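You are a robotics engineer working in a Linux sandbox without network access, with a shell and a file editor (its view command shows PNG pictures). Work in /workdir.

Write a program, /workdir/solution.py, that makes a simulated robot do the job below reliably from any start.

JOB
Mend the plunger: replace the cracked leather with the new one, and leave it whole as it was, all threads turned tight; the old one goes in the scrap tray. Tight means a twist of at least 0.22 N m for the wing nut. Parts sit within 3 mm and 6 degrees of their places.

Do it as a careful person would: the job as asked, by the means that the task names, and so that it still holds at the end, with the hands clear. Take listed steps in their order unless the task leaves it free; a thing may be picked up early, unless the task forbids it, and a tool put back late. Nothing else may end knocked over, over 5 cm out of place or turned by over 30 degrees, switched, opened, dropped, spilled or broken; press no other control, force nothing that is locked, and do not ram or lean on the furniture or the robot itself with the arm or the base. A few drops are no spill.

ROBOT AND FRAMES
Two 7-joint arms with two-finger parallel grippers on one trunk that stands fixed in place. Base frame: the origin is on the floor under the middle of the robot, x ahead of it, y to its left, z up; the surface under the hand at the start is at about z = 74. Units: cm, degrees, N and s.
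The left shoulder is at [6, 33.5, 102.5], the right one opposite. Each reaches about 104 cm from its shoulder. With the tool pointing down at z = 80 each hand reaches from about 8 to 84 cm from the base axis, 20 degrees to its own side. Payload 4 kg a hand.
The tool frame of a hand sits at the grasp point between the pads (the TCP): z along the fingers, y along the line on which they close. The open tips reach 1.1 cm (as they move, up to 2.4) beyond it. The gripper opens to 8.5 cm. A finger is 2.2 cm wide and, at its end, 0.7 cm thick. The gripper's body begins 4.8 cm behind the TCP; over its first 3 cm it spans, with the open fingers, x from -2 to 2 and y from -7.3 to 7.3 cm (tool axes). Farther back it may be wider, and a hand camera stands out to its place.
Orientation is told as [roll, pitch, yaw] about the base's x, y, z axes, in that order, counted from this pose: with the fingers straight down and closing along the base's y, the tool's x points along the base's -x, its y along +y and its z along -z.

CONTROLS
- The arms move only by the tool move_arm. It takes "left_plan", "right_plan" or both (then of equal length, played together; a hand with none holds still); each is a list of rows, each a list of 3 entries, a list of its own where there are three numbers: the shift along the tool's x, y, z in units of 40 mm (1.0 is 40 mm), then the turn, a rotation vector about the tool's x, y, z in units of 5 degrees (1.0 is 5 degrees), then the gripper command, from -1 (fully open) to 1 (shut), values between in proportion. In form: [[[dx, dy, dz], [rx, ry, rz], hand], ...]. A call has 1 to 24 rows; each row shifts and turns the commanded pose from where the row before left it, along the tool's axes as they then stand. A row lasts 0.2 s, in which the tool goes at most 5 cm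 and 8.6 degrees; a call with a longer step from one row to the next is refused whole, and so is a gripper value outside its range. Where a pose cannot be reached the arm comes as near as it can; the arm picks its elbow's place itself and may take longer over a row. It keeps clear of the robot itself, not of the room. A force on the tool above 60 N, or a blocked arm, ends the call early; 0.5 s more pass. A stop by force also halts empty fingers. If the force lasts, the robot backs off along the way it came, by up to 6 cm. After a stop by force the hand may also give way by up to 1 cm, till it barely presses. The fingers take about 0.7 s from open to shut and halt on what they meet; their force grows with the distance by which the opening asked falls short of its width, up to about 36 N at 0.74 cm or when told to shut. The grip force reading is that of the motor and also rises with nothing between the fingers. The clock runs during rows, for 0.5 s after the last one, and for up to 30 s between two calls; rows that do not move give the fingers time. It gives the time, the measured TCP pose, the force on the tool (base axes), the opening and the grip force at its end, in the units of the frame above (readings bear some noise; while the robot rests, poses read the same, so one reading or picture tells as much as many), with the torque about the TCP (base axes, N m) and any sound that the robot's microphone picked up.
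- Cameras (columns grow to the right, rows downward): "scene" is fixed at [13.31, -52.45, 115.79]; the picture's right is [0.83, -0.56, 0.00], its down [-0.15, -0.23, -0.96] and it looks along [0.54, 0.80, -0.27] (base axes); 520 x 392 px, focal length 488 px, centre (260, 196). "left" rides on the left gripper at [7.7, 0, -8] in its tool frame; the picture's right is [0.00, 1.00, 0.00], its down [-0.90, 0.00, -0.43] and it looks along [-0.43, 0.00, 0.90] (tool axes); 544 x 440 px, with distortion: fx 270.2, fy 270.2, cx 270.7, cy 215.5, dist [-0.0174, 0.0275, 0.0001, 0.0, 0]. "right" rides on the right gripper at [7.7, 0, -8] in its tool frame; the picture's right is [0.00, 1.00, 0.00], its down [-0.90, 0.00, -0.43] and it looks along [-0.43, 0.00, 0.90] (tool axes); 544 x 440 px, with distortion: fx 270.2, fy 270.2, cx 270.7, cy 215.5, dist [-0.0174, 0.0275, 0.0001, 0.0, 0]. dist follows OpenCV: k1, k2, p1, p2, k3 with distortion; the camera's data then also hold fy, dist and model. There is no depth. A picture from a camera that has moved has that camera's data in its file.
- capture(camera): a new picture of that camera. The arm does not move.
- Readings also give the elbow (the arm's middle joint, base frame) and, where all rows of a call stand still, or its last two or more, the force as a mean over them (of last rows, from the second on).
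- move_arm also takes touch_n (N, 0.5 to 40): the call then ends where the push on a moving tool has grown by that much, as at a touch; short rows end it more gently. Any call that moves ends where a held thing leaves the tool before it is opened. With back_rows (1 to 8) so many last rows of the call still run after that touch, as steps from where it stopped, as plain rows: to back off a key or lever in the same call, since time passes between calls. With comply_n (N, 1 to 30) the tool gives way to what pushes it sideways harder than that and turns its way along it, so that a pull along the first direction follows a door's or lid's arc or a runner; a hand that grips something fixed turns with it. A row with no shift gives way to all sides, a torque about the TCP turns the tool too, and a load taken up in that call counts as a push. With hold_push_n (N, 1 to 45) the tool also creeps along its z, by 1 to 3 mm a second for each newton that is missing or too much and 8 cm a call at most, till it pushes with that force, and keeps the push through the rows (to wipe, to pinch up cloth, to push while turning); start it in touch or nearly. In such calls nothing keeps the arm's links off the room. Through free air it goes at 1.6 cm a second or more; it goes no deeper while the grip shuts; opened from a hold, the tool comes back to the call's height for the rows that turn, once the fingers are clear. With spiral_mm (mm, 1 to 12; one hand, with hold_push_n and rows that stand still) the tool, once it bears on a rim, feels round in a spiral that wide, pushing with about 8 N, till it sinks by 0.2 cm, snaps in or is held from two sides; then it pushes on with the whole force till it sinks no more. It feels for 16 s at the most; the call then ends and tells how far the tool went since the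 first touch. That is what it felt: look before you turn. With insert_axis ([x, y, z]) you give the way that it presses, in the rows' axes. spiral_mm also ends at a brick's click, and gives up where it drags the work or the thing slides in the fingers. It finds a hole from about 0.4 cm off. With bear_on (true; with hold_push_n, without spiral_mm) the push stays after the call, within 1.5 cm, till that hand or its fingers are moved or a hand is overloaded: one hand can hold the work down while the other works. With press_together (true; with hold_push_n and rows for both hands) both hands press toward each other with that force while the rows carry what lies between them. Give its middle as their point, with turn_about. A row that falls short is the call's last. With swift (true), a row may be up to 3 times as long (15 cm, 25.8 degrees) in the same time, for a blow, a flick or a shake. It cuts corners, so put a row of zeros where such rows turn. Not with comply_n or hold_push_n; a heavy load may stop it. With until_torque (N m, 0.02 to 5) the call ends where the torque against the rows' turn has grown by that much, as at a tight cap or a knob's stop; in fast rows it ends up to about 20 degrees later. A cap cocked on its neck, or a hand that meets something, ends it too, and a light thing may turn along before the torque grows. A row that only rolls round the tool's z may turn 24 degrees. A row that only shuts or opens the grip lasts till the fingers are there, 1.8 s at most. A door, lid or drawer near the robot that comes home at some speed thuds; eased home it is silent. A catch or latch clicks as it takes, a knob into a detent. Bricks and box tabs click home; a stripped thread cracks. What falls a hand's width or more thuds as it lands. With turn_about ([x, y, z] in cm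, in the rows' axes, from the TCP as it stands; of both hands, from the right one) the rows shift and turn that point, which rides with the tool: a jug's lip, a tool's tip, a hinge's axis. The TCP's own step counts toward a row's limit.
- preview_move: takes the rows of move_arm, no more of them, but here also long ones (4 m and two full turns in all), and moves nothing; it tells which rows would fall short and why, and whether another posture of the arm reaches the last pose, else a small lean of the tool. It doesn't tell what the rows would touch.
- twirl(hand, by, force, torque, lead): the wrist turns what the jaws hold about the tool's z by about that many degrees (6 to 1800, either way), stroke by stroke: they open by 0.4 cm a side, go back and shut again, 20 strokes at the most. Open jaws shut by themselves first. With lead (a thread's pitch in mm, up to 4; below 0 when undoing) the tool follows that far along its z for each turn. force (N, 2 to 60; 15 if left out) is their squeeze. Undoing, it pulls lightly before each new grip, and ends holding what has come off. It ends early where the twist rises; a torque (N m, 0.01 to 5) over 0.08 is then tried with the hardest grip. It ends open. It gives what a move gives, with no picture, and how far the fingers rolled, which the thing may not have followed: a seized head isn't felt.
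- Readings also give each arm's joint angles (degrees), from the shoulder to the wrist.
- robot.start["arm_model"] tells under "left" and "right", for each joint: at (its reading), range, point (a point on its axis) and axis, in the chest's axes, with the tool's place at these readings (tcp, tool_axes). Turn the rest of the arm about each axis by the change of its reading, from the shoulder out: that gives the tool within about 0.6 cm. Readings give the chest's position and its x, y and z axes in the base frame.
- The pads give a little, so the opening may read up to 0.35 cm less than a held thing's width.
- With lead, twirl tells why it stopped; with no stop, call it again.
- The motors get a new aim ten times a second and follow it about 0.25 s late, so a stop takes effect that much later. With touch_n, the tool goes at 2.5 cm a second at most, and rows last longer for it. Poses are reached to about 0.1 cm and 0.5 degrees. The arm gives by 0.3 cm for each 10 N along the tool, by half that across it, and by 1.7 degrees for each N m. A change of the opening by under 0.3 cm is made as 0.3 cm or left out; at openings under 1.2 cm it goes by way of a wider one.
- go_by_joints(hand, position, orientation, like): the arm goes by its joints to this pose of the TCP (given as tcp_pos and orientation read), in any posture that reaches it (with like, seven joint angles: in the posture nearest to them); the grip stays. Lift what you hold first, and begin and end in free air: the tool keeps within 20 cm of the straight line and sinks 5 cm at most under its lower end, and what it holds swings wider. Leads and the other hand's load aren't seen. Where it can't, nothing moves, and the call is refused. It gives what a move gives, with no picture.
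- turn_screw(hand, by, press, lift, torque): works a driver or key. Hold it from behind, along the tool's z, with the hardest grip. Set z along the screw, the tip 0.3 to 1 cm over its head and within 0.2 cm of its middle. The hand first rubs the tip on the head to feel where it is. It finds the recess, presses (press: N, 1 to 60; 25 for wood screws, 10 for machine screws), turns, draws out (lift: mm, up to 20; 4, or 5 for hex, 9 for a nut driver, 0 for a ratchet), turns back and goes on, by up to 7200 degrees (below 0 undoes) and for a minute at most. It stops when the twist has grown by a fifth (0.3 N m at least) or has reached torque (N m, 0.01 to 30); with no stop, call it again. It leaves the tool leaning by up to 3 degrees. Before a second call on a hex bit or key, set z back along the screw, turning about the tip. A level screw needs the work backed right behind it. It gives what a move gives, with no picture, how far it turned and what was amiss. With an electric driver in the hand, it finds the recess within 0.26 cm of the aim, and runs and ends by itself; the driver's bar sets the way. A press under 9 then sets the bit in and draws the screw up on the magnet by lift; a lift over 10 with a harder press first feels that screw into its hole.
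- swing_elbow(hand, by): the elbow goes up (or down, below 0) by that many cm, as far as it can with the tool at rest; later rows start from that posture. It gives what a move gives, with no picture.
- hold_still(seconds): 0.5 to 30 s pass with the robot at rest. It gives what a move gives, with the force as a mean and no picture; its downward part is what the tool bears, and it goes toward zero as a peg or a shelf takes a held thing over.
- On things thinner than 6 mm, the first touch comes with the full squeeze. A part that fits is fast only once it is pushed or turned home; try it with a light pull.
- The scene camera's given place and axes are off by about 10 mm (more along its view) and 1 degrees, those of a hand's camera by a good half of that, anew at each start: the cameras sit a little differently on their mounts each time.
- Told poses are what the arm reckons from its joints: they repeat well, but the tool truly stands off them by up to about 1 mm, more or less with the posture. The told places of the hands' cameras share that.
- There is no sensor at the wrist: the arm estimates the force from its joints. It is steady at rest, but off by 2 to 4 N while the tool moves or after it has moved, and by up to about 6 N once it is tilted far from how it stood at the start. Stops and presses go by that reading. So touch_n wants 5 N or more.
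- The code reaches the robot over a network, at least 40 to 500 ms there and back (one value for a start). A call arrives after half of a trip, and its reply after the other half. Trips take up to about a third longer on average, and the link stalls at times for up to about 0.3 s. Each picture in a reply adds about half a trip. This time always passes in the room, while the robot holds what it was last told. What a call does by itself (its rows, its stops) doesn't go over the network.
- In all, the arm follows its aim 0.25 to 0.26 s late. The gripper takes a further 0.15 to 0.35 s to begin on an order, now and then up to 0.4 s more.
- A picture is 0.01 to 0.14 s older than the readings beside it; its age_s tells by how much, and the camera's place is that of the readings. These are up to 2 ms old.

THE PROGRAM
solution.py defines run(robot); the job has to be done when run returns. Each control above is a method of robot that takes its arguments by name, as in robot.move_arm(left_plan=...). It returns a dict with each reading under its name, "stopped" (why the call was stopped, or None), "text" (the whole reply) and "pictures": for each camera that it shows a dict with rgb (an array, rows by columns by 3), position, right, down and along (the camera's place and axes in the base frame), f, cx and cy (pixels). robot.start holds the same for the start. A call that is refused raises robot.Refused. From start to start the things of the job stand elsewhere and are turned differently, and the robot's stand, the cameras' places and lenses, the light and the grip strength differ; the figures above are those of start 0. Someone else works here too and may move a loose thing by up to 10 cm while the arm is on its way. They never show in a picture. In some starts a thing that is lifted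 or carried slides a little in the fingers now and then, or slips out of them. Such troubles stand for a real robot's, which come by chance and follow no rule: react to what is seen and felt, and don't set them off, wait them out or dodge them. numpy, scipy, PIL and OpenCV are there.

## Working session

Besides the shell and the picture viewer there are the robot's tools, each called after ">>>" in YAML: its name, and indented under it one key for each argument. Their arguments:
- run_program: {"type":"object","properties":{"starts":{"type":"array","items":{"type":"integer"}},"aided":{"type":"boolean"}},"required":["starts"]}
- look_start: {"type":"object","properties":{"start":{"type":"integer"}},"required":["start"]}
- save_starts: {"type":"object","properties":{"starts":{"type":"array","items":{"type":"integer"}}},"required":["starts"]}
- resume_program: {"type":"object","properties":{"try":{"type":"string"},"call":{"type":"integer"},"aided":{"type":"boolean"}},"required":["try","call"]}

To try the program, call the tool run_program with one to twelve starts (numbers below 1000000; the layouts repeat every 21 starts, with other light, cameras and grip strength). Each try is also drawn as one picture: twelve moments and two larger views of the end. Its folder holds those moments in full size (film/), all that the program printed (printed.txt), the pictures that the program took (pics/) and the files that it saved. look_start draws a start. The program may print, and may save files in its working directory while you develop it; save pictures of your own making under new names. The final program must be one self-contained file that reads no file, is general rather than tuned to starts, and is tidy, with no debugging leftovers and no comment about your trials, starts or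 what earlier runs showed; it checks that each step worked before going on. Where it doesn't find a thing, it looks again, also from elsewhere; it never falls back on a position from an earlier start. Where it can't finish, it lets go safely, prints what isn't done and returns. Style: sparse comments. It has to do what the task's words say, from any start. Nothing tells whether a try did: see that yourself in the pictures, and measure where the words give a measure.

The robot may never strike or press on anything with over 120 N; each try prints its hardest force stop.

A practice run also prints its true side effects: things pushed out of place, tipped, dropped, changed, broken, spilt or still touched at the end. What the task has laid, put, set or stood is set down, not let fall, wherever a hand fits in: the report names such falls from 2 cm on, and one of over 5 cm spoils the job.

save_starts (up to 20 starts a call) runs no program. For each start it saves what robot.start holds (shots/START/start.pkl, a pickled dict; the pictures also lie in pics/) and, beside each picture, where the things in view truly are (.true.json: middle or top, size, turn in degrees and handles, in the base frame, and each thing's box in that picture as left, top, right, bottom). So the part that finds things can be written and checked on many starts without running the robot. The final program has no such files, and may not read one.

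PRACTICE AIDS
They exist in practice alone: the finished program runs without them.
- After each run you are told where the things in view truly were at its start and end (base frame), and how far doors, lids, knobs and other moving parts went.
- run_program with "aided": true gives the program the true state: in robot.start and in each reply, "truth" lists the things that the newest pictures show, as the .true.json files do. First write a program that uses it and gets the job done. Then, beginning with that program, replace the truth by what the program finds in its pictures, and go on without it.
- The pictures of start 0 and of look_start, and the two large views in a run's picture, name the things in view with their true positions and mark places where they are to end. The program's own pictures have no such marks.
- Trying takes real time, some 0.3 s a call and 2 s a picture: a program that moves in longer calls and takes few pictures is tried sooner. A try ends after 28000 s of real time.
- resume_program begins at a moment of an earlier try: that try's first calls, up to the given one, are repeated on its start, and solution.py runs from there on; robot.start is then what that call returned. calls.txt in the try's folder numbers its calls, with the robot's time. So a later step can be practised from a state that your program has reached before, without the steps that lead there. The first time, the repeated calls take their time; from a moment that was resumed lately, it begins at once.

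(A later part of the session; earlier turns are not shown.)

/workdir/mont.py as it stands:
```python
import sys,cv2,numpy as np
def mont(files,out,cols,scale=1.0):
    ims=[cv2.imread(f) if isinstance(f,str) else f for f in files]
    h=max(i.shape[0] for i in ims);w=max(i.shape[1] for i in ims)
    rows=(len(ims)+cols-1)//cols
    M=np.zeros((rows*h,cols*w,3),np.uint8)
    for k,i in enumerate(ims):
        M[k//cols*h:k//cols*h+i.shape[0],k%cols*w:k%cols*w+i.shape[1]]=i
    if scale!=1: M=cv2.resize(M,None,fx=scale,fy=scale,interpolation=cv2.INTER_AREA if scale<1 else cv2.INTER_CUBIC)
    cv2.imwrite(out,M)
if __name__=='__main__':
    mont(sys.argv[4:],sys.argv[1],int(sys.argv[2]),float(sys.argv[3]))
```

View /workdir/v/a.png

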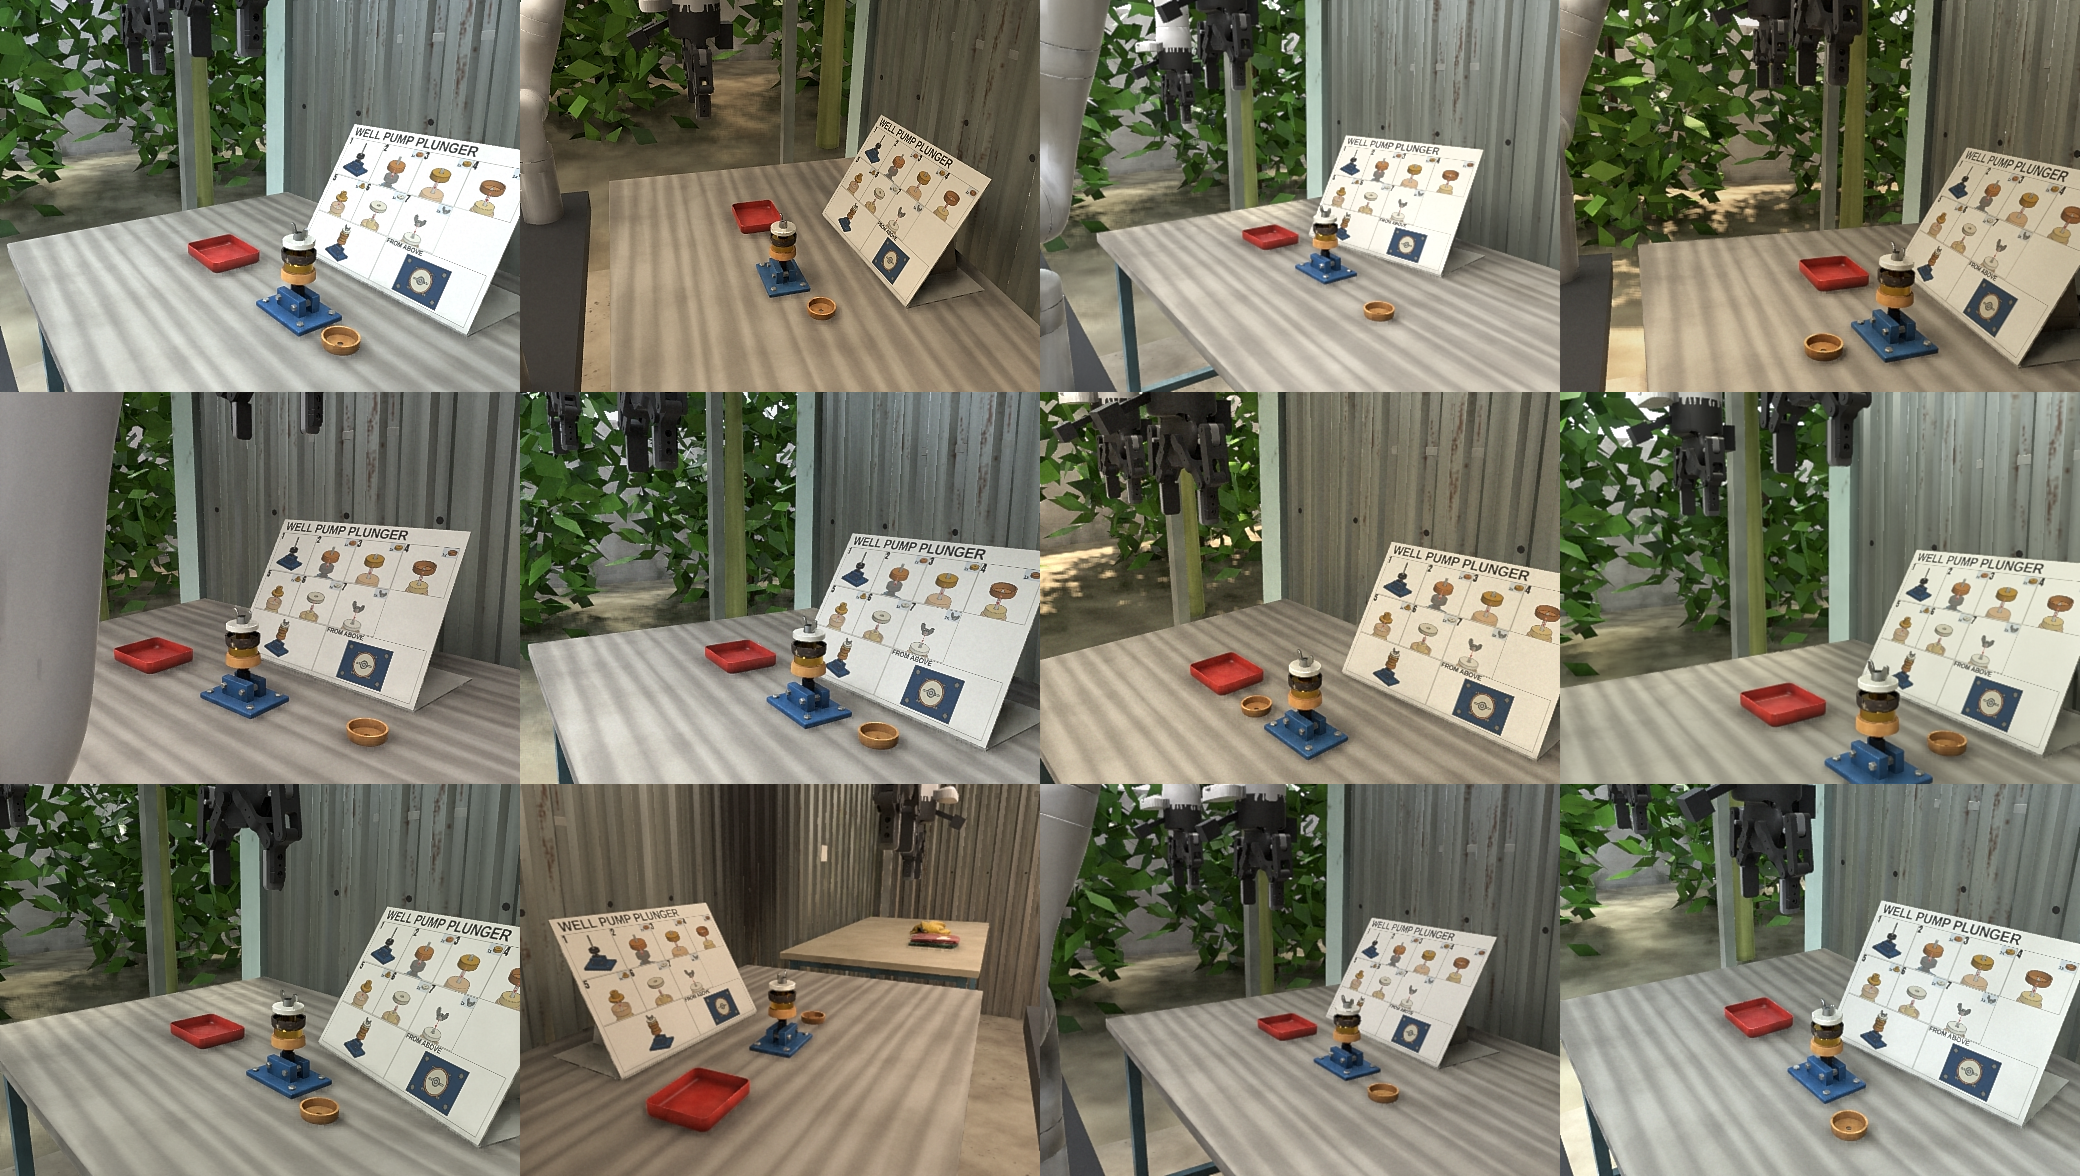

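View /workdir/v/b.png

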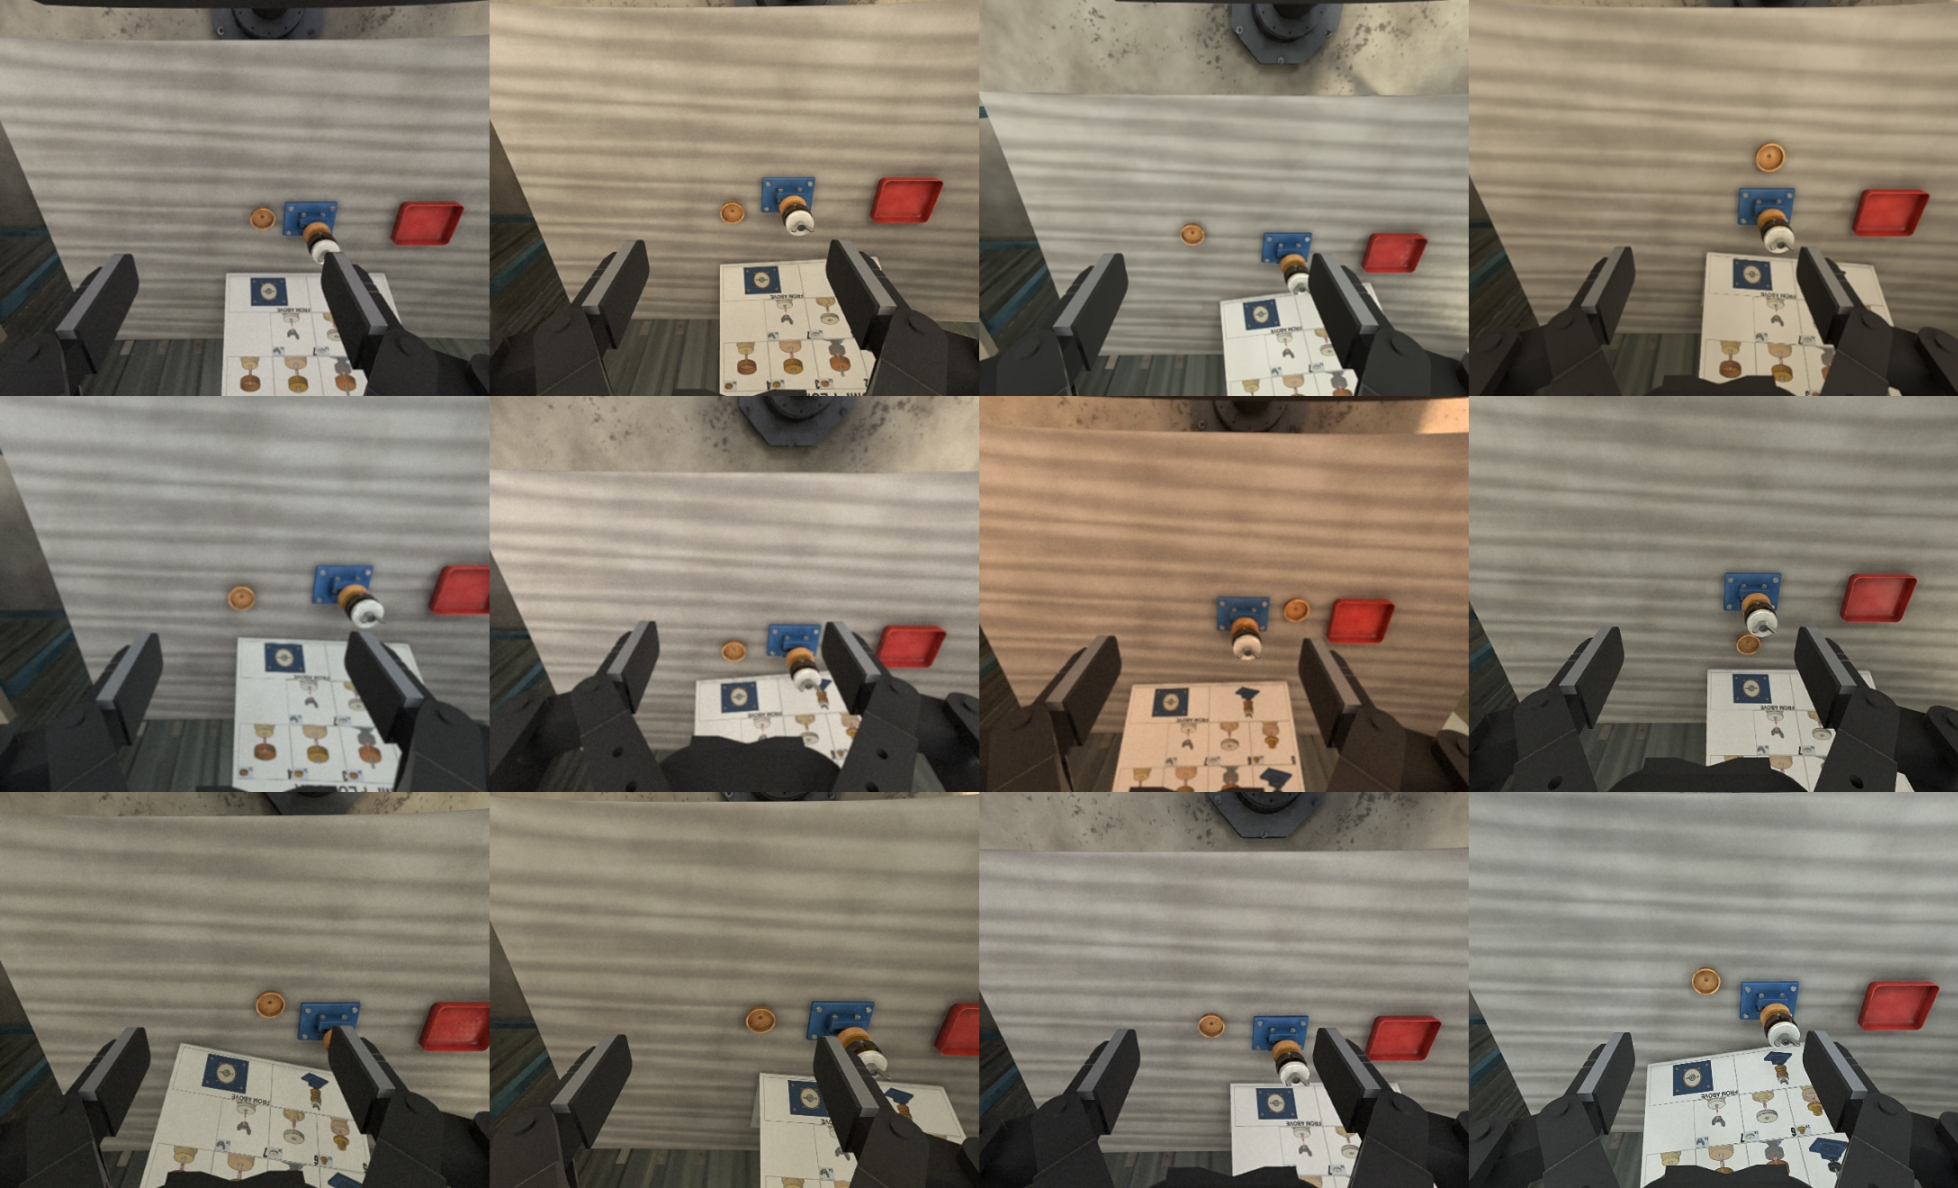

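```bash
cd /workdir; cat > base.py <<'E'
import numpy as np, cv2, pickle, json
from scipy.spatial.transform import Rotation as Rot

DOWN = np.diag([-1.0, 1.0, -1.0])
def axes(rpy):
    return Rot.from_euler('xyz', rpy, degrees=True).as_matrix() @ DOWN

class Arm:
    def __init__(s, robot, side):
        s.robot=robot; s.side=side; s.last=robot.start
        s.g=-1.0 if s.last[side+'_width']>8.3 else 1.0
    def rd(s,k): return np.array(s.last[s.side+'_'+k])
    @property
    def p(s): return s.rd('tcp_pos')
    @property
    def R(s): return axes(s.rd('orientation'))
    def show(s,tag=''):
        l=s.last
        print(tag,'t',l['t'],'p',s.p,'o',s.rd('orientation'),'F',s.rd('ft_force'),'M',s.rd('moment'),'w',s.rd('width'),'gf',s.rd('grasp_force'),'J',s.rd('joint angles'),'stop',l['stopped'])
        extra=[x for x in l['text'].split('\n') if not x.startswith(('left_','right_','t:','chest'))]
        if extra: print('    ',extra)
    def rows(s,rows,**kw):
        s.last=s.robot.move_arm(**{s.side+'_plan':rows},**kw); return s.last
    def move(s,p=None,R=None,g=None,step=4.0,rstep=8.0,tail=0,**kw):
        p0,R0=s.p,s.R
        p=p0 if p is None else np.array(p,float); R=R0 if R is None else R
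        if g is not None: s.g=g
        rv=Rot.from_matrix(R0.T@R).as_rotvec(degrees=True)
        n=max(1,int(np.ceil(max(np.linalg.norm(p-p0)/step,np.linalg.norm(rv)/rstep))))
        rows=[];Rk=R0
        for i in range(n):
            rows.append([(Rk.T@(p-p0)/n/4).tolist(),(rv/n/5).tolist(),float(s.g)])
            Rk=Rk@Rot.from_rotvec(rv/n,degrees=True).as_matrix()
        rows+=[[[0,0,0],[0,0,0],float(s.g)]]*tail
        for i in range(0,len(rows),24):
            s.rows(rows[i:i+24],**kw)
            if s.last['stopped']: break
        return s.last
    def grip(s,g,n=1):
        s.g=g; return s.rows([[[0,0,0],[0,0,0],float(g)]]*n)
    def call(s,name,**kw):
        s.last=getattr(s.robot,name)(**kw); return s.last
def gw(w): return float(np.clip(1-2*w/8.5,-1,1))
def tr(r):
    t=r.get('truth')
    if t is None: return
    if isinstance(t,dict): t=t.get('things',t)
    for x in t: print('      ',{k:v for k,v in x.items() if k not in('box','size')} if isinstance(x,dict) else (x,t[x]))
E
cat base.py - > solution.py <<'E'
def run(robot):
    print(robot.start['truth'])
    print([x for x in dir(robot) if not x.startswith('_')])
    a=Arm(robot,'right')
    c=np.array([58,5,0.])
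    a.move([58,0,103],axes([0,-25,0])); a.show('card'); print(a.last.keys(), list(a.last['pictures'])); print(a.last['text'])
    r=robot.capture(camera='right'); print(r.keys(), r['text'])
    a.move(c+[0,0,100],axes([0,0,0])); a.show()
    a.move(c+[0,0,94],axes([0,0,0])); a.show()
    robot.capture(camera='right')
    for g in [-0.5,0,0.5,0.75,1,-1]:
        a.grip(g); a.show(str(g)); robot.capture(camera='right')
    a.move(c+[-10,0,96],axes([0,0,0])); a.show()
    a.move(c+[-7,0,86],axes([0,-20,0])); a.show()
    robot.capture(camera='right')
    a.move(c+[-6,0,85],axes([0,-40,0])); a.show()
    robot.capture(camera='right')
    a.move(c+[-10,0,100],axes([0,0,0])); a.show()
E
```

```text
(no output)
```

>>> run_program:
  starts: [0]
  aided: true

```text
start 0: the program ran to its end; ended at 25 s after 23 calls; force stops 0; side effects: none; picture: runs/002_start0/film.png
truly, at the start (base frame, cm): new leather middle [58.0, 5.0, 81.3], turned -90.0 degrees; plunger spacer middle [58.0, 5.0, 82.8], turned -90.0 degrees; new leather middle [57.3, -6.0, 74.8], turned -173.0 degrees; plunger follower middle [58.0, 5.0, 85.0], turned -90.0 degrees; nylon guide disc middle [58.0, 5.0, 86.6], turned -90.0 degrees; wing nut middle [58.0, 5.0, 88.2], turned -90.0 degrees; cracked leather middle [58.0, 5.0, 84.3], turned -90.0 degrees; scrap top [59.0, 32.0, 74.4], turned -90.0 degrees; scrap tray middle [59.0, 32.0, 75.2], turned -90.0 degrees
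truly, at the end (base frame, cm): new leather middle [58.0, 5.0, 81.3], turned -90.0 degrees; plunger spacer middle [58.0, 5.0, 82.8], turned -90.0 degrees; new leather middle [57.3, -6.0, 74.8], turned -173.0 degrees; plunger follower middle [58.0, 5.0, 85.0], turned -90.0 degrees; nylon guide disc middle [58.0, 5.0, 86.6], turned -90.0 degrees; wing nut middle [58.0, 5.0, 88.2], turned -90.0 degrees; cracked leather middle [58.0, 5.0, 84.3], turned -90.0 degrees; scrap top [59.0, 32.0, 74.4], turned -90.0 degrees; scrap tray middle [59.0, 32.0, 75.2], turned -90.0 degrees; plunger leaflet middle [84.4, 5.8, 87.3], turned -91.0 degrees
1  -0.14] w 8.53 gf 0.0 J [ 34.6  51.9  -4.3  44.7   3.4  83.3 142.5] stop None
     ["right joints allow a turn about the tool's z of: [340.0, -40.0]"]
-0.5 t 7.3 p [57.98  5.04 94.04] o [ 0.2 -0.2  0.1] F [ 0.3 -1.3  1.1] M [ 0.15  0.1  -0.12] w 6.45 gf 0.0 J [ 34.6  51.9  -4.3  44.7   3.4  83.3 142.5] stop None
     ["right joints allow a turn about the tool's z of: [340.0, -40.0]"]
0 t 9.0 p [57.98  5.04 94.04] o [ 0.2 -0.2  0.1] F [ 0.2 -1.3  1.1] M [ 0.16  0.08 -0.12] w 4.24 gf 0.1 J [ 34.6  51.9  -4.3  44.7   3.4  83.3 142.5] stop None
     ["right joints allow a turn about the tool's z of: [340.0, -40.0]"]
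0.5 t 10.8 p [57.98  5.04 94.04] o [ 0.2 -0.2  0.1] F [ 0.3 -1.3  1. ] M [ 0.16  0.1  -0.12] w 2.13 gf 0.1 J [ 34.6  51.9  -4.3  44.7   3.4  83.3 142.5] stop None
     ["right joints allow a turn about the tool's z of: [340.0, -40.0]"]
0.75 t 12.5 p [57.98  5.04 94.04] o [ 0.2 -0.2  0.1] F [ 0.3 -1.4  1. ] M [ 0.16  0.1  -0.11] w 1.05 gf 0.0 J [ 34.6  51.9  -4.3  44.7   3.4  83.3 142.5] stop None
     ["right joints allow a turn about the tool's z of: [340.0, -40.0]"]
1 t 14.3 p [57.98  5.04 94.04] o [ 0.2 -0.2  0.1] F [ 0.2 -1.2  1. ] M [ 0.13  0.08 -0.12] w 0.0 gf 26.0 J [ 34.6  51.9  -4.3  44.7   3.4  83.3 142.5] stop None
     ["right joints allow a turn about the tool's z of: [340.0, -40.0]"]
-1 t 16.6 p [57.98  5.04 94.04] o [ 0.2 -0.2  0.1] F [ 0.3 -1.3  1.1] M [ 0.15  0.09 -0.12] w 8.53 gf 0.0 J [ 34.6  51.9  -4.3  44.7   3.4  83.3 142.5] stop None
     ["right joints allow a turn about the tool's z of: [340.0, -40.0]"]
 t 18.6 p [47.99  4.98 96.08] o [ 0.  -0.1  0.1] F [ 0.2 -1.2  0.3] M [-0.18  0.03 -0.02] w 8.53 gf 0.1 J [ 39.8  38.8  -4.4  66.6   2.9  74.6 136.1] stop None
     ["right joints allow a turn about the tool's z of: [350.0, -60.0]"]
 t 20.0 p [51.    5.   85.97] o [ -0.1 -19.8  -0.2] F [ 0.  -1.1  1.1] M [ 0.    0.06 -0.23] w 8.53 gf 0.0 J [ 47.6  39.8  -0.2  89.   23.4  40.  115.5] stop None
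     ["right joints allow a turn about the tool's z of: [360.0, -80.0]"]
 t 22.0 p [51.99  4.99 84.94] o [  0.4 -39.8  -0.2] F [-0.3 -2.   1.6] M [ 0.01  0.09 -0.13] w 8.53 gf 0.1 J [ 74.7  43.6  30.  103.9  44.2  17.2  83.2] stop None
     ["right joints allow a turn about the tool's z of: [360.0, -110.0]"]
 t 24.7 p [48.    5.1  99.95] o [-0.2 -0.2  0.2] F [0.2 0.3 0.9] M [-0.09  0.11  0.07] w 8.53 gf 0.0 J [ 38.5  37.9  -7.7  61.2   5.   81.1 134.8] stop None
     ["right joints allow a turn about the tool's z of: [340.0, -50.0]"]
```

```bash
cd /workdir; head -c 5500 runs/002_start0/printed.txt; ls runs/002_start0 runs/002_start0/pics; cat runs/002_start0/calls.txt | cut -c1-150
```

```text
[{'name': 'new leather', 'centre': [58.0, 5.0, 81.3], 'size': [5.7, 5.7, 1.6], 'yaw': -90.0, 'tilt': 180, 'foot_top_z': [80.5, 82.1]}, {'name': 'plunger spacer', 'centre': [58.0, 5.0, 82.8], 'size': [4.7, 4.7, 1.4], 'yaw': -90.0, 'tilt': 0, 'foot_top_z': [82.1, 83.5]}, {'name': 'new leather', 'centre': [57.3, -6.0, 74.8], 'size': [5.7, 5.7, 1.6], 'yaw': -173.0, 'tilt': 0, 'foot_top_z': [74.0, 75.6]}, {'name': 'plunger follower', 'centre': [58.0, 5.0, 85.0], 'size': [4.6, 4.6, 2.3], 'yaw': -90.0, 'tilt': 0, 'foot_top_z': [83.9, 86.2]}, {'name': 'nylon guide disc', 'centre': [58.0, 5.0, 86.6], 'size': [5.2, 5.2, 0.9], 'yaw': -90.0, 'tilt': 0, 'foot_top_z': [86.2, 87.1]}, {'name': 'wing nut', 'centre': [58.0, 5.0, 88.2], 'size': [4.0, 1.9, 2.3], 'yaw': -90.0, 'tilt': 0, 'foot_top_z': [87.1, 89.4]}, {'name': 'cracked leather', 'centre': [58.0, 5.0, 84.3], 'size': [5.7, 5.7, 1.6], 'yaw': -90.0, 'tilt': 0, 'foot_top_z': [83.5, 85.1]}, {'name': 'scrap', 'top': [59.0, 32.0, 74.4], 'size': [12.4, 10.4], 'yaw': -90.0}, {'name': 'scrap tray', 'centre': [59.0, 32.0, 75.2], 'size': [13.0, 11.0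, 2.5], 'yaw': -90.0, 'tilt': 0, 'foot_top_z': [74.0, 76.5]}]
['Refused', 'start']
card t 2.4 p [ 58.    -0.   102.98] o [ -0.1 -24.9  -0.1] F [-0.5 -3.6  0.2] M [ 0.25 -0.08 -0.15] w 8.53 gf 0.0 J [ 42.1  29.4   3.3  75.4  16.7  56.8 133.5] stop None
     ["right joints allow a turn about the tool's z of: [360.0, -50.0]"]
dict_keys(['stopped', 'text', 't', 'left_tcp_pos', 'left_orientation', 'left_ft_force', 'left_moment', 'left_width', 'left_grasp_force', 'left_joint angles', 'left_elbow', 'right_tcp_pos', 'right_orientation', 'right_ft_force', 'right_moment', 'right_width', 'right_grasp_force', 'right_joint angles', 'right_elbow', "right joints allow a turn about the tool's z of", 'chest position', 'chest axes', 'truth', 'pictures']) []
t: 2.4
left_tcp_pos: [40.74, 21.29, 113.59]
left_orientation: [0.0, 0.0, 0.0]
left_ft_force: [0.9, 0.4, 0.0]
left_moment: [-0.21, 0.2, -0.02]
left_width: 8.53
left_grasp_force: 0.1
left_joint angles: [0.7, 8.2, -21.2, 81.7, 3.0, 90.7, 158.3]
left_elbow: [11.82, 33.5, 144.19]
right_tcp_pos: [58.0, -0.0, 102.98]
right_orientation: [-0.1, -24.9, -0.1]
right_ft_force: [-0.5, -3.6, 0.2]
right_moment: [0.25, -0.08, -0.15]
right_width: 8.53
right_grasp_force: 0.0
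right_joint angles: [42.1, 29.4, 3.3, 75.4, 16.7, 56.8, 133.5]
right_elbow: [21.71, -19.51, 139.12]
right joints allow a turn about the tool's z of: [360.0, -50.0]
chest position: [-0.0, -0.0, 102.48]
chest axes: [[1.0, 0.0, 0.0], [0.0, 1.0, 0.0], [0.0, 0.0, 1.0]]
dict_keys(['stopped', 'text', 'taken', 'truth', 'pictures']) taken
 t 4.4 p [ 57.98   4.99 100.02] o [-0.1  0.   0. ] F [ 1.9 -1.4  1.3] M [ 0.09  0.33 -0.14] w 8.53 gf 0.0 J [ 35.1  51.9  -3.6  33.5   3.   94.6 142.9] stop None
     ["right joints allow a turn about the tool's z of: [330.0, -30.0]"]
 t 5.5 p [57.98  5.04 94.06] o [ 0.2 -0.2  0.1] F [ 0.3 -1.5  1.8] M [ 0.17  0.1  -0.14] w 8.53 gf 0.0 J [ 34.6  51.9  -4.3  44.7   3.4  83.3 142.5] stop None
     ["right joints allow a turn about the tool's z of: [340.0, -40.0]"]
-0.5 t 7.3 p [57.98  5.04 94.04] o [ 0.2 -0.2  0.1] F [ 0.3 -1.3  1.1] M [ 0.15  0.1  -0.12] w 6.45 gf 0.0 J [ 34.6  51.9  -4.3  44.7   3.4  83.3 142.5] stop None
     ["right joints allow a turn about the tool's z of: [340.0, -40.0]"]
0 t 9.0 p [57.98  5.04 94.04] o [ 0.2 -0.2  0.1] F [ 0.2 -1.3  1.1] M [ 0.16  0.08 -0.12] w 4.24 gf 0.1 J [ 34.6  51.9  -4.3  44.7   3.4  83.3 142.5] stop None
     ["right joints allow a turn about the tool's z of: [340.0, -40.0]"]
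0.5 t 10.8 p [57.98  5.04 94.04] o [ 0.2 -0.2  0.1] F [ 0.3 -1.3  1. ] M [ 0.16  0.1  -0.12] w 2.13 gf 0.1 J [ 34.6  51.9  -4.3  44.7   3.4  83.3 142.5] stop None
     ["right joints allow a turn about the tool's z of: [340.0, -40.0]"]
0.75 t 12.5 p [57.98  5.04 94.04] o [ 0.2 -0.2  0.1] F [ 0.3 -1.4  1. ] M [ 0.16  0.1  -0.11] w 1.05 gf 0.0 J [ 34.6  51.9  -4.3  44.7   3.4  83.3 142.5] stop None
     ["right joints allow a turn about the tool's z of: [340.0, -40.0]"]
1 t 14.3 p [57.98  5.04 94.04] o [ 0.2 -0.2  0.1] F [ 0.2 -1.2  1. ] M [ 0.13  0.08 -0.12] w 0.0 gf 26.0 J [ 34.6  51.9  -4.3  44.7   3.4  83.3 142.5] stop None
     ["right joints allow a turn about the tool's z of: [340.0, -40.0]"]
-1 t 16.6 p [57.98  5.04 94.04] o [ 0.2 -0.2  0.1] F [ 0.3 -1.3  1.1] M [ 0.15  0.09 -0.12] w 8.53 gf 0.0 J [ 34.6  51.9  -4.3  44.7   3.4  83.3 142.5] stop None
     ["right joints allow a turn about the tool's z of: [340.0, -40.0]"]
 t 18.6 p [47.99  4.98 96.08] o [ 0.  -0.1  0.1] F [ 0.2 -1.2  0.3] M [-0.18  0.03 -0.02] w 8.53 gf 0.1 J [ 39.8  38.8  -4.4  66.6   2.9  74.6 136.1] stop None
     ["right joints allow a turn about the tool's z of: [350.0, -60.0]"]
 t 20.0 p [51.    5.   85.97] o [ -0.1 -19.8  -0.2] F [ 0.  -1.1  1.1] M [ 0.    0.06 -0.23] w 8.53 gf 0.0 J [ 47.6  39.8  -0.2  89.   23.4  40.  115.5] stop None
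     ["right joints allow a turn about the tool's z of: [360.0, -80.0]"]
 t 22.0 p [51.99  4.99 84.94] o [  0.4 -39.8  -0.2] F [-0.3 -2.   1.6] M [ 0.01  0.09 -0.13] w 8.53 gf 0.1 J [ 74.7  43.6  30.  103.9  44.2  17.2  83.2] stop None
     ["right joints allow a turn about the tool's z of: [360.0, -110.0]"]
 t 24.7 p [48.    5.1  99.95] o [-0.2 -0.2  0.2] F [0.2 0.3 0.9] M [-0.09  0.11  0.07] w 8.53 gf 0.0 J [ 38.5  37.9  -7.7  61.2   5.   81.1 134.8] stop None
     ["right joints allow a turn about the tool's z of: [340.0, -50.0]"]
runs/002_start0:
calls.txt
film
film.png
pics
printed.txt
solution.py

runs/002_start0/pics:
000_left.json
000_left.png
000_right.json
000_right.png
000_scene.json
000_scene.png
002_right.json
002_right.png
006_right.json
006_right.png
008_right.json
008_right.png
010_right.json
010_right.png
013_right.json
013_right.png
015_right.json
015_right.png
017_right.json
017_right.png
020_right.json
020_right.png
023_right.json
023_right.png
026_right.json
026_right.png
1 2.4 s move_arm
2 2.7 s capture
3 4.4 s move_arm
4 5.5 s move_arm
5 5.8 s capture
6 7.3 s move_arm
7 7.6 s capture
8 9.0 s move_arm
9 9.3 s capture
10 10.8 s move_arm
11 11.0 s capture
12 12.5 s move_arm
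13 12.8 s capture
14 14.3 s move_arm
15 14.6 s capture
16 16.6 s move_arm
17 16.9 s capture
18 18.6 s move_arm
19 20.0 s move_arm
20 20.3 s capture
21 22.0 s move_arm
22 22.5 s capture
23 24.7 s move_arm
```

```bash
cd /workdir; P=runs/002_start0/pics; python3 mont.py v/a.png 2 1.8 $P/002_right.png $P/006_right.png $P/023_right.png $P/026_right.png;  python3 mont.py v/b.png 3 1 $P/0{08,10,13,15,17}_right.png
```

```text
(no output)
```

View /workdir/v/a.png

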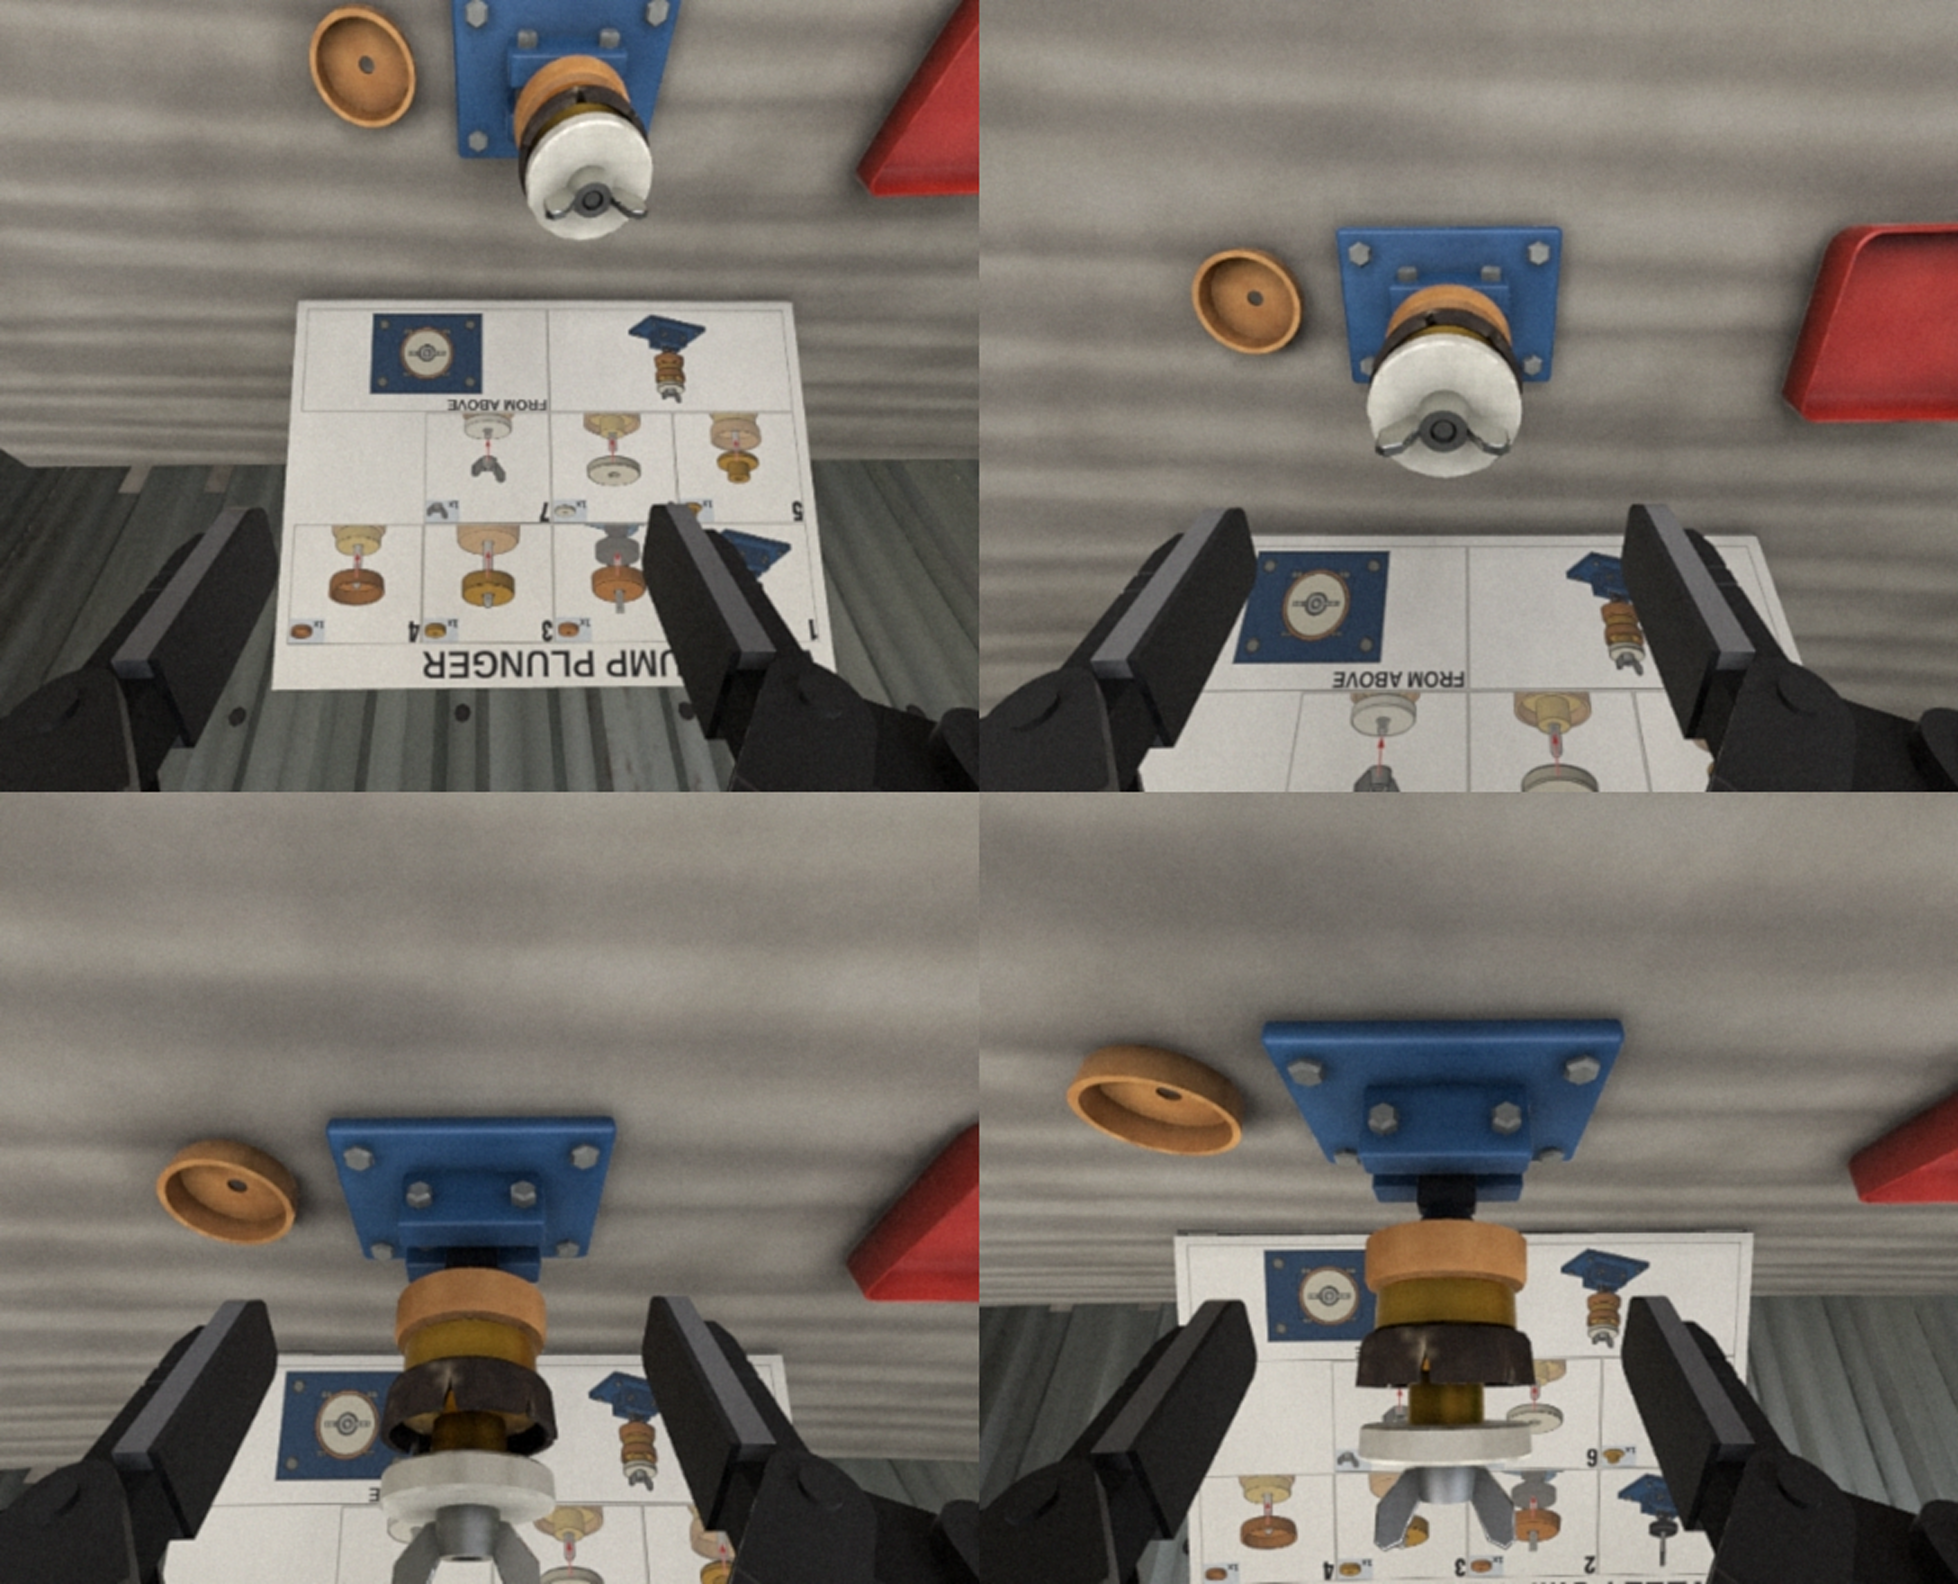

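View /workdir/v/b.png

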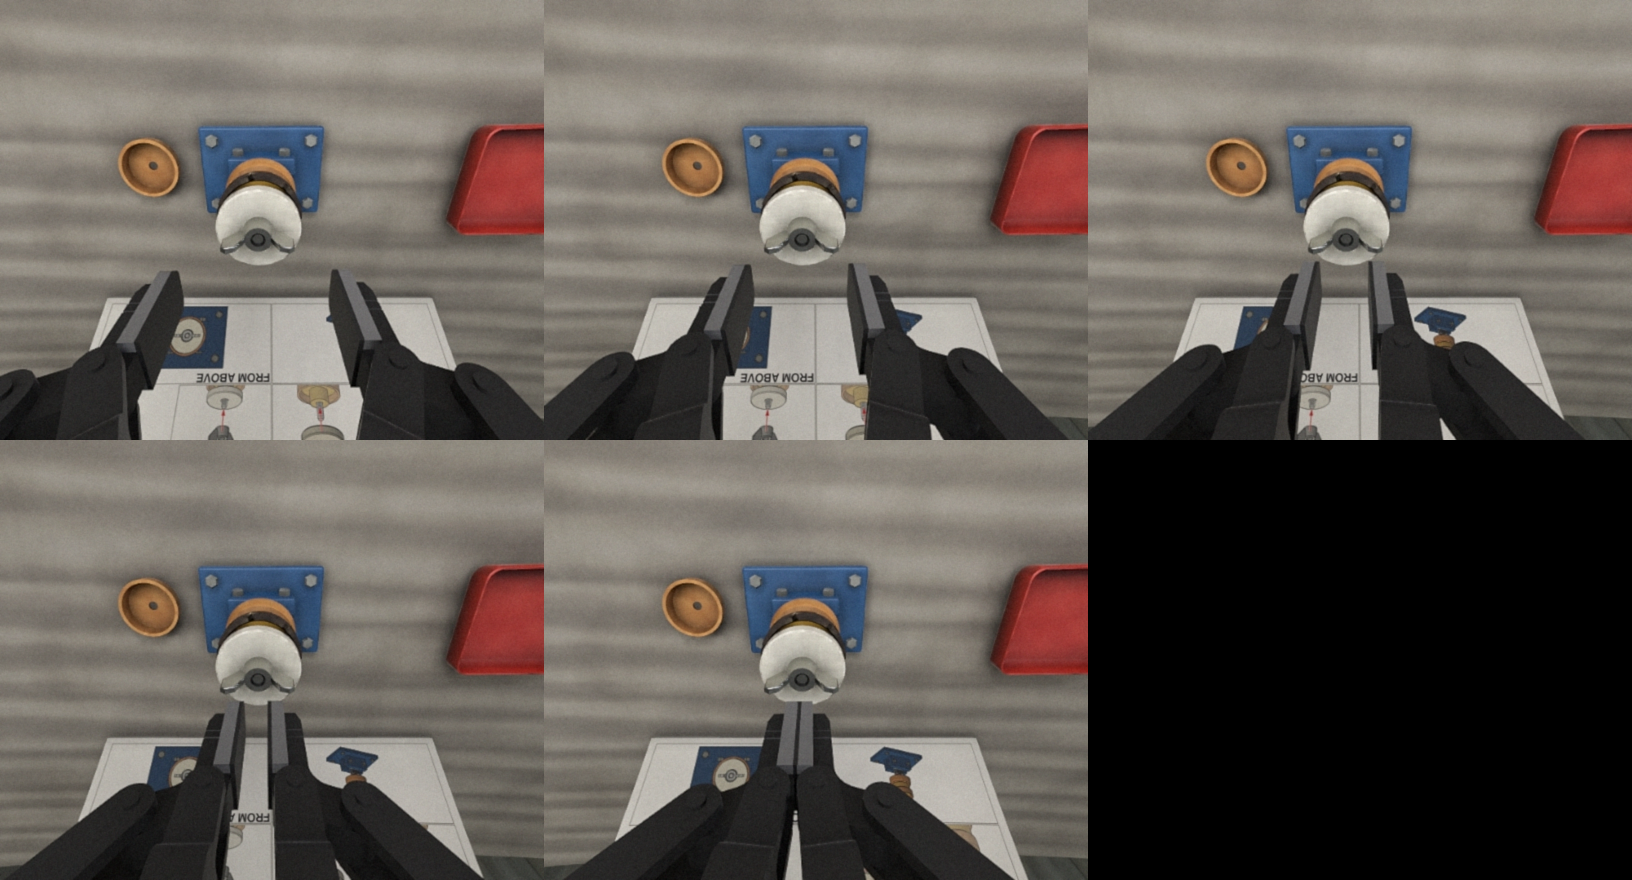

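```bash
cd /workdir; cat >> base.py <<'E'
def T(r,name):
    return [ (x['centre'],x['yaw'],x.get('tilt')) for x in r.get('truth',[]) if x['name']==name]
def sh(a,tag,name=None):
    l=a.last
    extra=[x for x in l['text'].split('\n') if not x.startswith(('left_','right_','t:','chest','right joints','left joints'))]
    print(tag,l['t'],a.p,a.rd('orientation'),'F',a.rd('ft_force'),'M',a.rd('moment'),'w',a.rd('width'),a.rd('grasp_force'),l['stopped'] or '',extra or '',T(l,name) if name else '')
E
cat base.py - > solution.py <<'E'
def run(robot):
    a=Arm(robot,'right')
    c=np.array([58,5,0.])
    a.move([44,-8,79],axes([0,0,0]))
    for w in [8.5,7,5.7,4,2.3,0.5]:
        a.grip(gw(w)); sh(a,'w')
        a.move([44,-8,74.5],step=0.2,touch_n=5); sh(a,'touch')
        a.move([44,-8,78])
    a.move([44,-8,95],g=gw(5.5))
    a.move(c+[0,0,95],axes([0,0,-90]))
    a.move(c+[0,0,95],axes([0,0,-179.9]))
    a.move(c+[0,0,90.1],axes([0,0,-179.9]),step=1); sh(a,'down')
    robot.capture(camera='right')
    a.grip(1); sh(a,'grip','wing nut')
    robot.capture(camera='right')
    for i in range(6):
        a.rows([[[0,0,0],[0,0,-1],1]]); sh(a,'undo','wing nut')
    for i in range(3):
        a.rows([[[0,0,0],[0,0,-2],1]]*5); sh(a,'undo','wing nut')
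    robot.capture(camera='right')
    for k in range(4):
        a.grip(gw(5.5)); 
        a.rows([[[0,0,0],[0,0,4.5],a.g]]*8); 
        a.grip(1); sh(a,'grip','wing nut')
        a.rows([[[0,0,0],[0,0,-4.5],a.g]]*8); sh(a,'undo','wing nut')
    robot.capture(camera='right')
    a.grip(gw(5.5)); sh(a,'open','wing nut')
E
```

```text
(no output)
```

>>> run_program:
  starts: [0]
  aided: true

```text
start 0: the program ran to its end; ended at 103 s after 54 calls; force stops 0; side effects: none; picture: runs/003_start0/film.png
truly, at the start (base frame, cm): new leather middle [58.0, 5.0, 81.3], turned -90.0 degrees; plunger spacer middle [58.0, 5.0, 82.8], turned -90.0 degrees; new leather middle [57.3, -6.0, 74.8], turned -173.0 degrees; plunger follower middle [58.0, 5.0, 85.0], turned -90.0 degrees; nylon guide disc middle [58.0, 5.0, 86.6], turned -90.0 degrees; wing nut middle [58.0, 5.0, 88.2], turned -90.0 degrees; cracked leather middle [58.0, 5.0, 84.3], turned -90.0 degrees; scrap top [59.0, 32.0, 74.4], turned -90.0 degrees; scrap tray middle [59.0, 32.0, 75.2], turned -90.0 degrees
truly, at the end (base frame, cm): new leather middle [58.0, 5.0, 81.3], turned -90.0 degrees; plunger spacer middle [58.0, 5.0, 82.8], turned -90.0 degrees; new leather middle [57.3, -6.0, 74.8], turned -173.0 degrees; plunger follower middle [58.0, 5.0, 85.0], turned -90.0 degrees; nylon guide disc middle [58.0, 5.0, 86.6], turned -90.0 degrees; wing nut middle [58.0, 5.0, 88.5], turned 90.0 degrees; cracked leather middle [58.0, 5.0, 84.3], turned -90.0 degrees; scrap top [59.0, 32.0, 74.4], turned -90.0 degrees; plunger leaflet middle [84.4, 5.8, 87.3], turned -91.0 degrees; scrap tray middle [59.0, 32.0, 75.2], turned -90.0 degrees
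90.0, 0)]
undo 51.2 [58.05  5.02 90.24] [   0.2   -0.2 -175.1] F [ 1.  -1.   0.7] M [-0.06  0.16 -0.17] w 4.0 35.2   [([58.0, 5.0, 88.2], -85.0, 0)]
undo 52.3 [58.05  5.02 90.24] [   0.2   -0.2 -169.8] F [-0.2 -1.5  1. ] M [ 0.13  0.06 -0.25] w 4.0 35.4   [([58.0, 5.0, 88.2], -80.0, 0)]
undo 53.3 [58.05  5.02 90.25] [   0.2   -0.2 -164.9] F [ 0.9 -0.6  0.6] M [-0.04  0.18 -0.17] w 4.0 34.9   [([58.0, 5.0, 88.2], -75.0, 0)]
undo 54.2 [58.05  5.02 90.25] [   0.2   -0.2 -160.1] F [-0.4 -1.8  1. ] M [-0.02 -0.04 -0.18] w 4.0 35.6   [([58.0, 5.0, 88.2], -70.0, 0)]
undo 55.2 [58.05  5.02 90.25] [   0.2   -0.2 -155. ] F [ 0.6 -1.   1.5] M [-0.1   0.12 -0.27] w 4.0 35.1   [([58.0, 5.0, 88.2], -65.0, 0)]
undo 56.1 [58.04  5.02 90.25] [   0.2   -0.2 -150.1] F [ 0.5 -0.9  1.3] M [-0.04  0.15 -0.1 ] w 4.0 35.2   [([58.0, 5.0, 88.2], -60.0, 0)]
undo 57.9 [58.04  5.02 90.27] [  0.3  -0.2 -99.9] F [ 0.2 -1.9  2.6] M [ 0.09  0.17 -0.21] w 4.0 35.9   [([58.0, 5.0, 88.3], -10.0, 0)]
undo 59.7 [58.04  5.01 90.27] [  0.3  -0.2 -50.1] F [-0.2 -0.8  3.1] M [ 0.03 -0.06 -0.16] w 4.0 35.2   [([58.0, 5.0, 88.3], 40.0, 0)]
undo 61.4 [58.05  5.01 90.29] [0.1 0.  0.5] F [ 0.  -2.1  3.3] M [ 0.28  0.03 -0.18] w 4.0 36.2   [([58.0, 5.0, 88.3], 90.0, 0)]
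grip 68.9 [58.04  5.03 90.26] [ 0.000e+00  1.000e-01 -1.798e+02] F [-0.4 -1.4  1.9] M [ 0.09  0.05 -0.13] w 4.0 36.2   [([58.0, 5.0, 88.3], 90.0, 0)]
undo 72.2 [58.05  5.01 90.29] [ 0.3 -0.1  0.4] F [-2.3 -4.3  2.2] M [ 0.37 -0.07 -0.13] w 4.0 35.5   [([58.0, 5.0, 88.4], -90.0, 0)]
grip 78.6 [58.    5.01 90.23] [ 1.000e-01 -1.000e-01 -1.799e+02] F [-0.3 -1.6  2.3] M [ 0.21  0.01 -0.19] w 4.0 35.8   [([58.0, 5.0, 88.4], -90.0, 0)]
undo 81.9 [58.09  5.01 90.29] [ 0.2 -0.3  0.7] F [-3.9 -2.3  2.5] M [ 0.28 -0.11 -0.26] w 4.0 36.0   [([58.0, 5.0, 88.4], 91.0, 0)]
grip 88.5 [58.02  5.02 90.22] [ 1.000e-01 -2.000e-01 -1.798e+02] F [ 1.5 -0.7  1.1] M [-0.04  0.4  -0.23] w 4.0 35.6   [([58.0, 5.0, 88.4], 90.0, 0)]
undo 91.7 [58.06  5.01 90.25] [ 0.2 -0.3  0.5] F [-1.9 -2.3  0.8] M [ 0.35  0.22 -0.09] w 4.0 35.7   [([58.0, 5.0, 88.5], -89.0, 0)]
grip 98.1 [58.07  5.01 90.18] [   0.     0.  -179.6] F [-0.3 -1.9  1.5] M [ 0.29 -0.25  0.03] w 3.97 35.5   [([58.0, 5.0, 88.5], -89.0, 0)]
undo 101.3 [58.05  5.03 90.23] [ 0.  -0.1  0.1] F [-2.5 -0.4 -0.2] M [-0.07 -0.1  -0.05] w 3.97 35.7   [([58.0, 5.0, 88.5], 90.0, 0)]
open 103.1 [58.05  5.03 90.24] [ 0.  -0.1  0.1] F [-1.1 -0.8 -0.3] M [-0.11 -0.17 -0.06] w 5.56 0.0   [([58.0, 5.0, 88.5], 90.0, 0)]
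```

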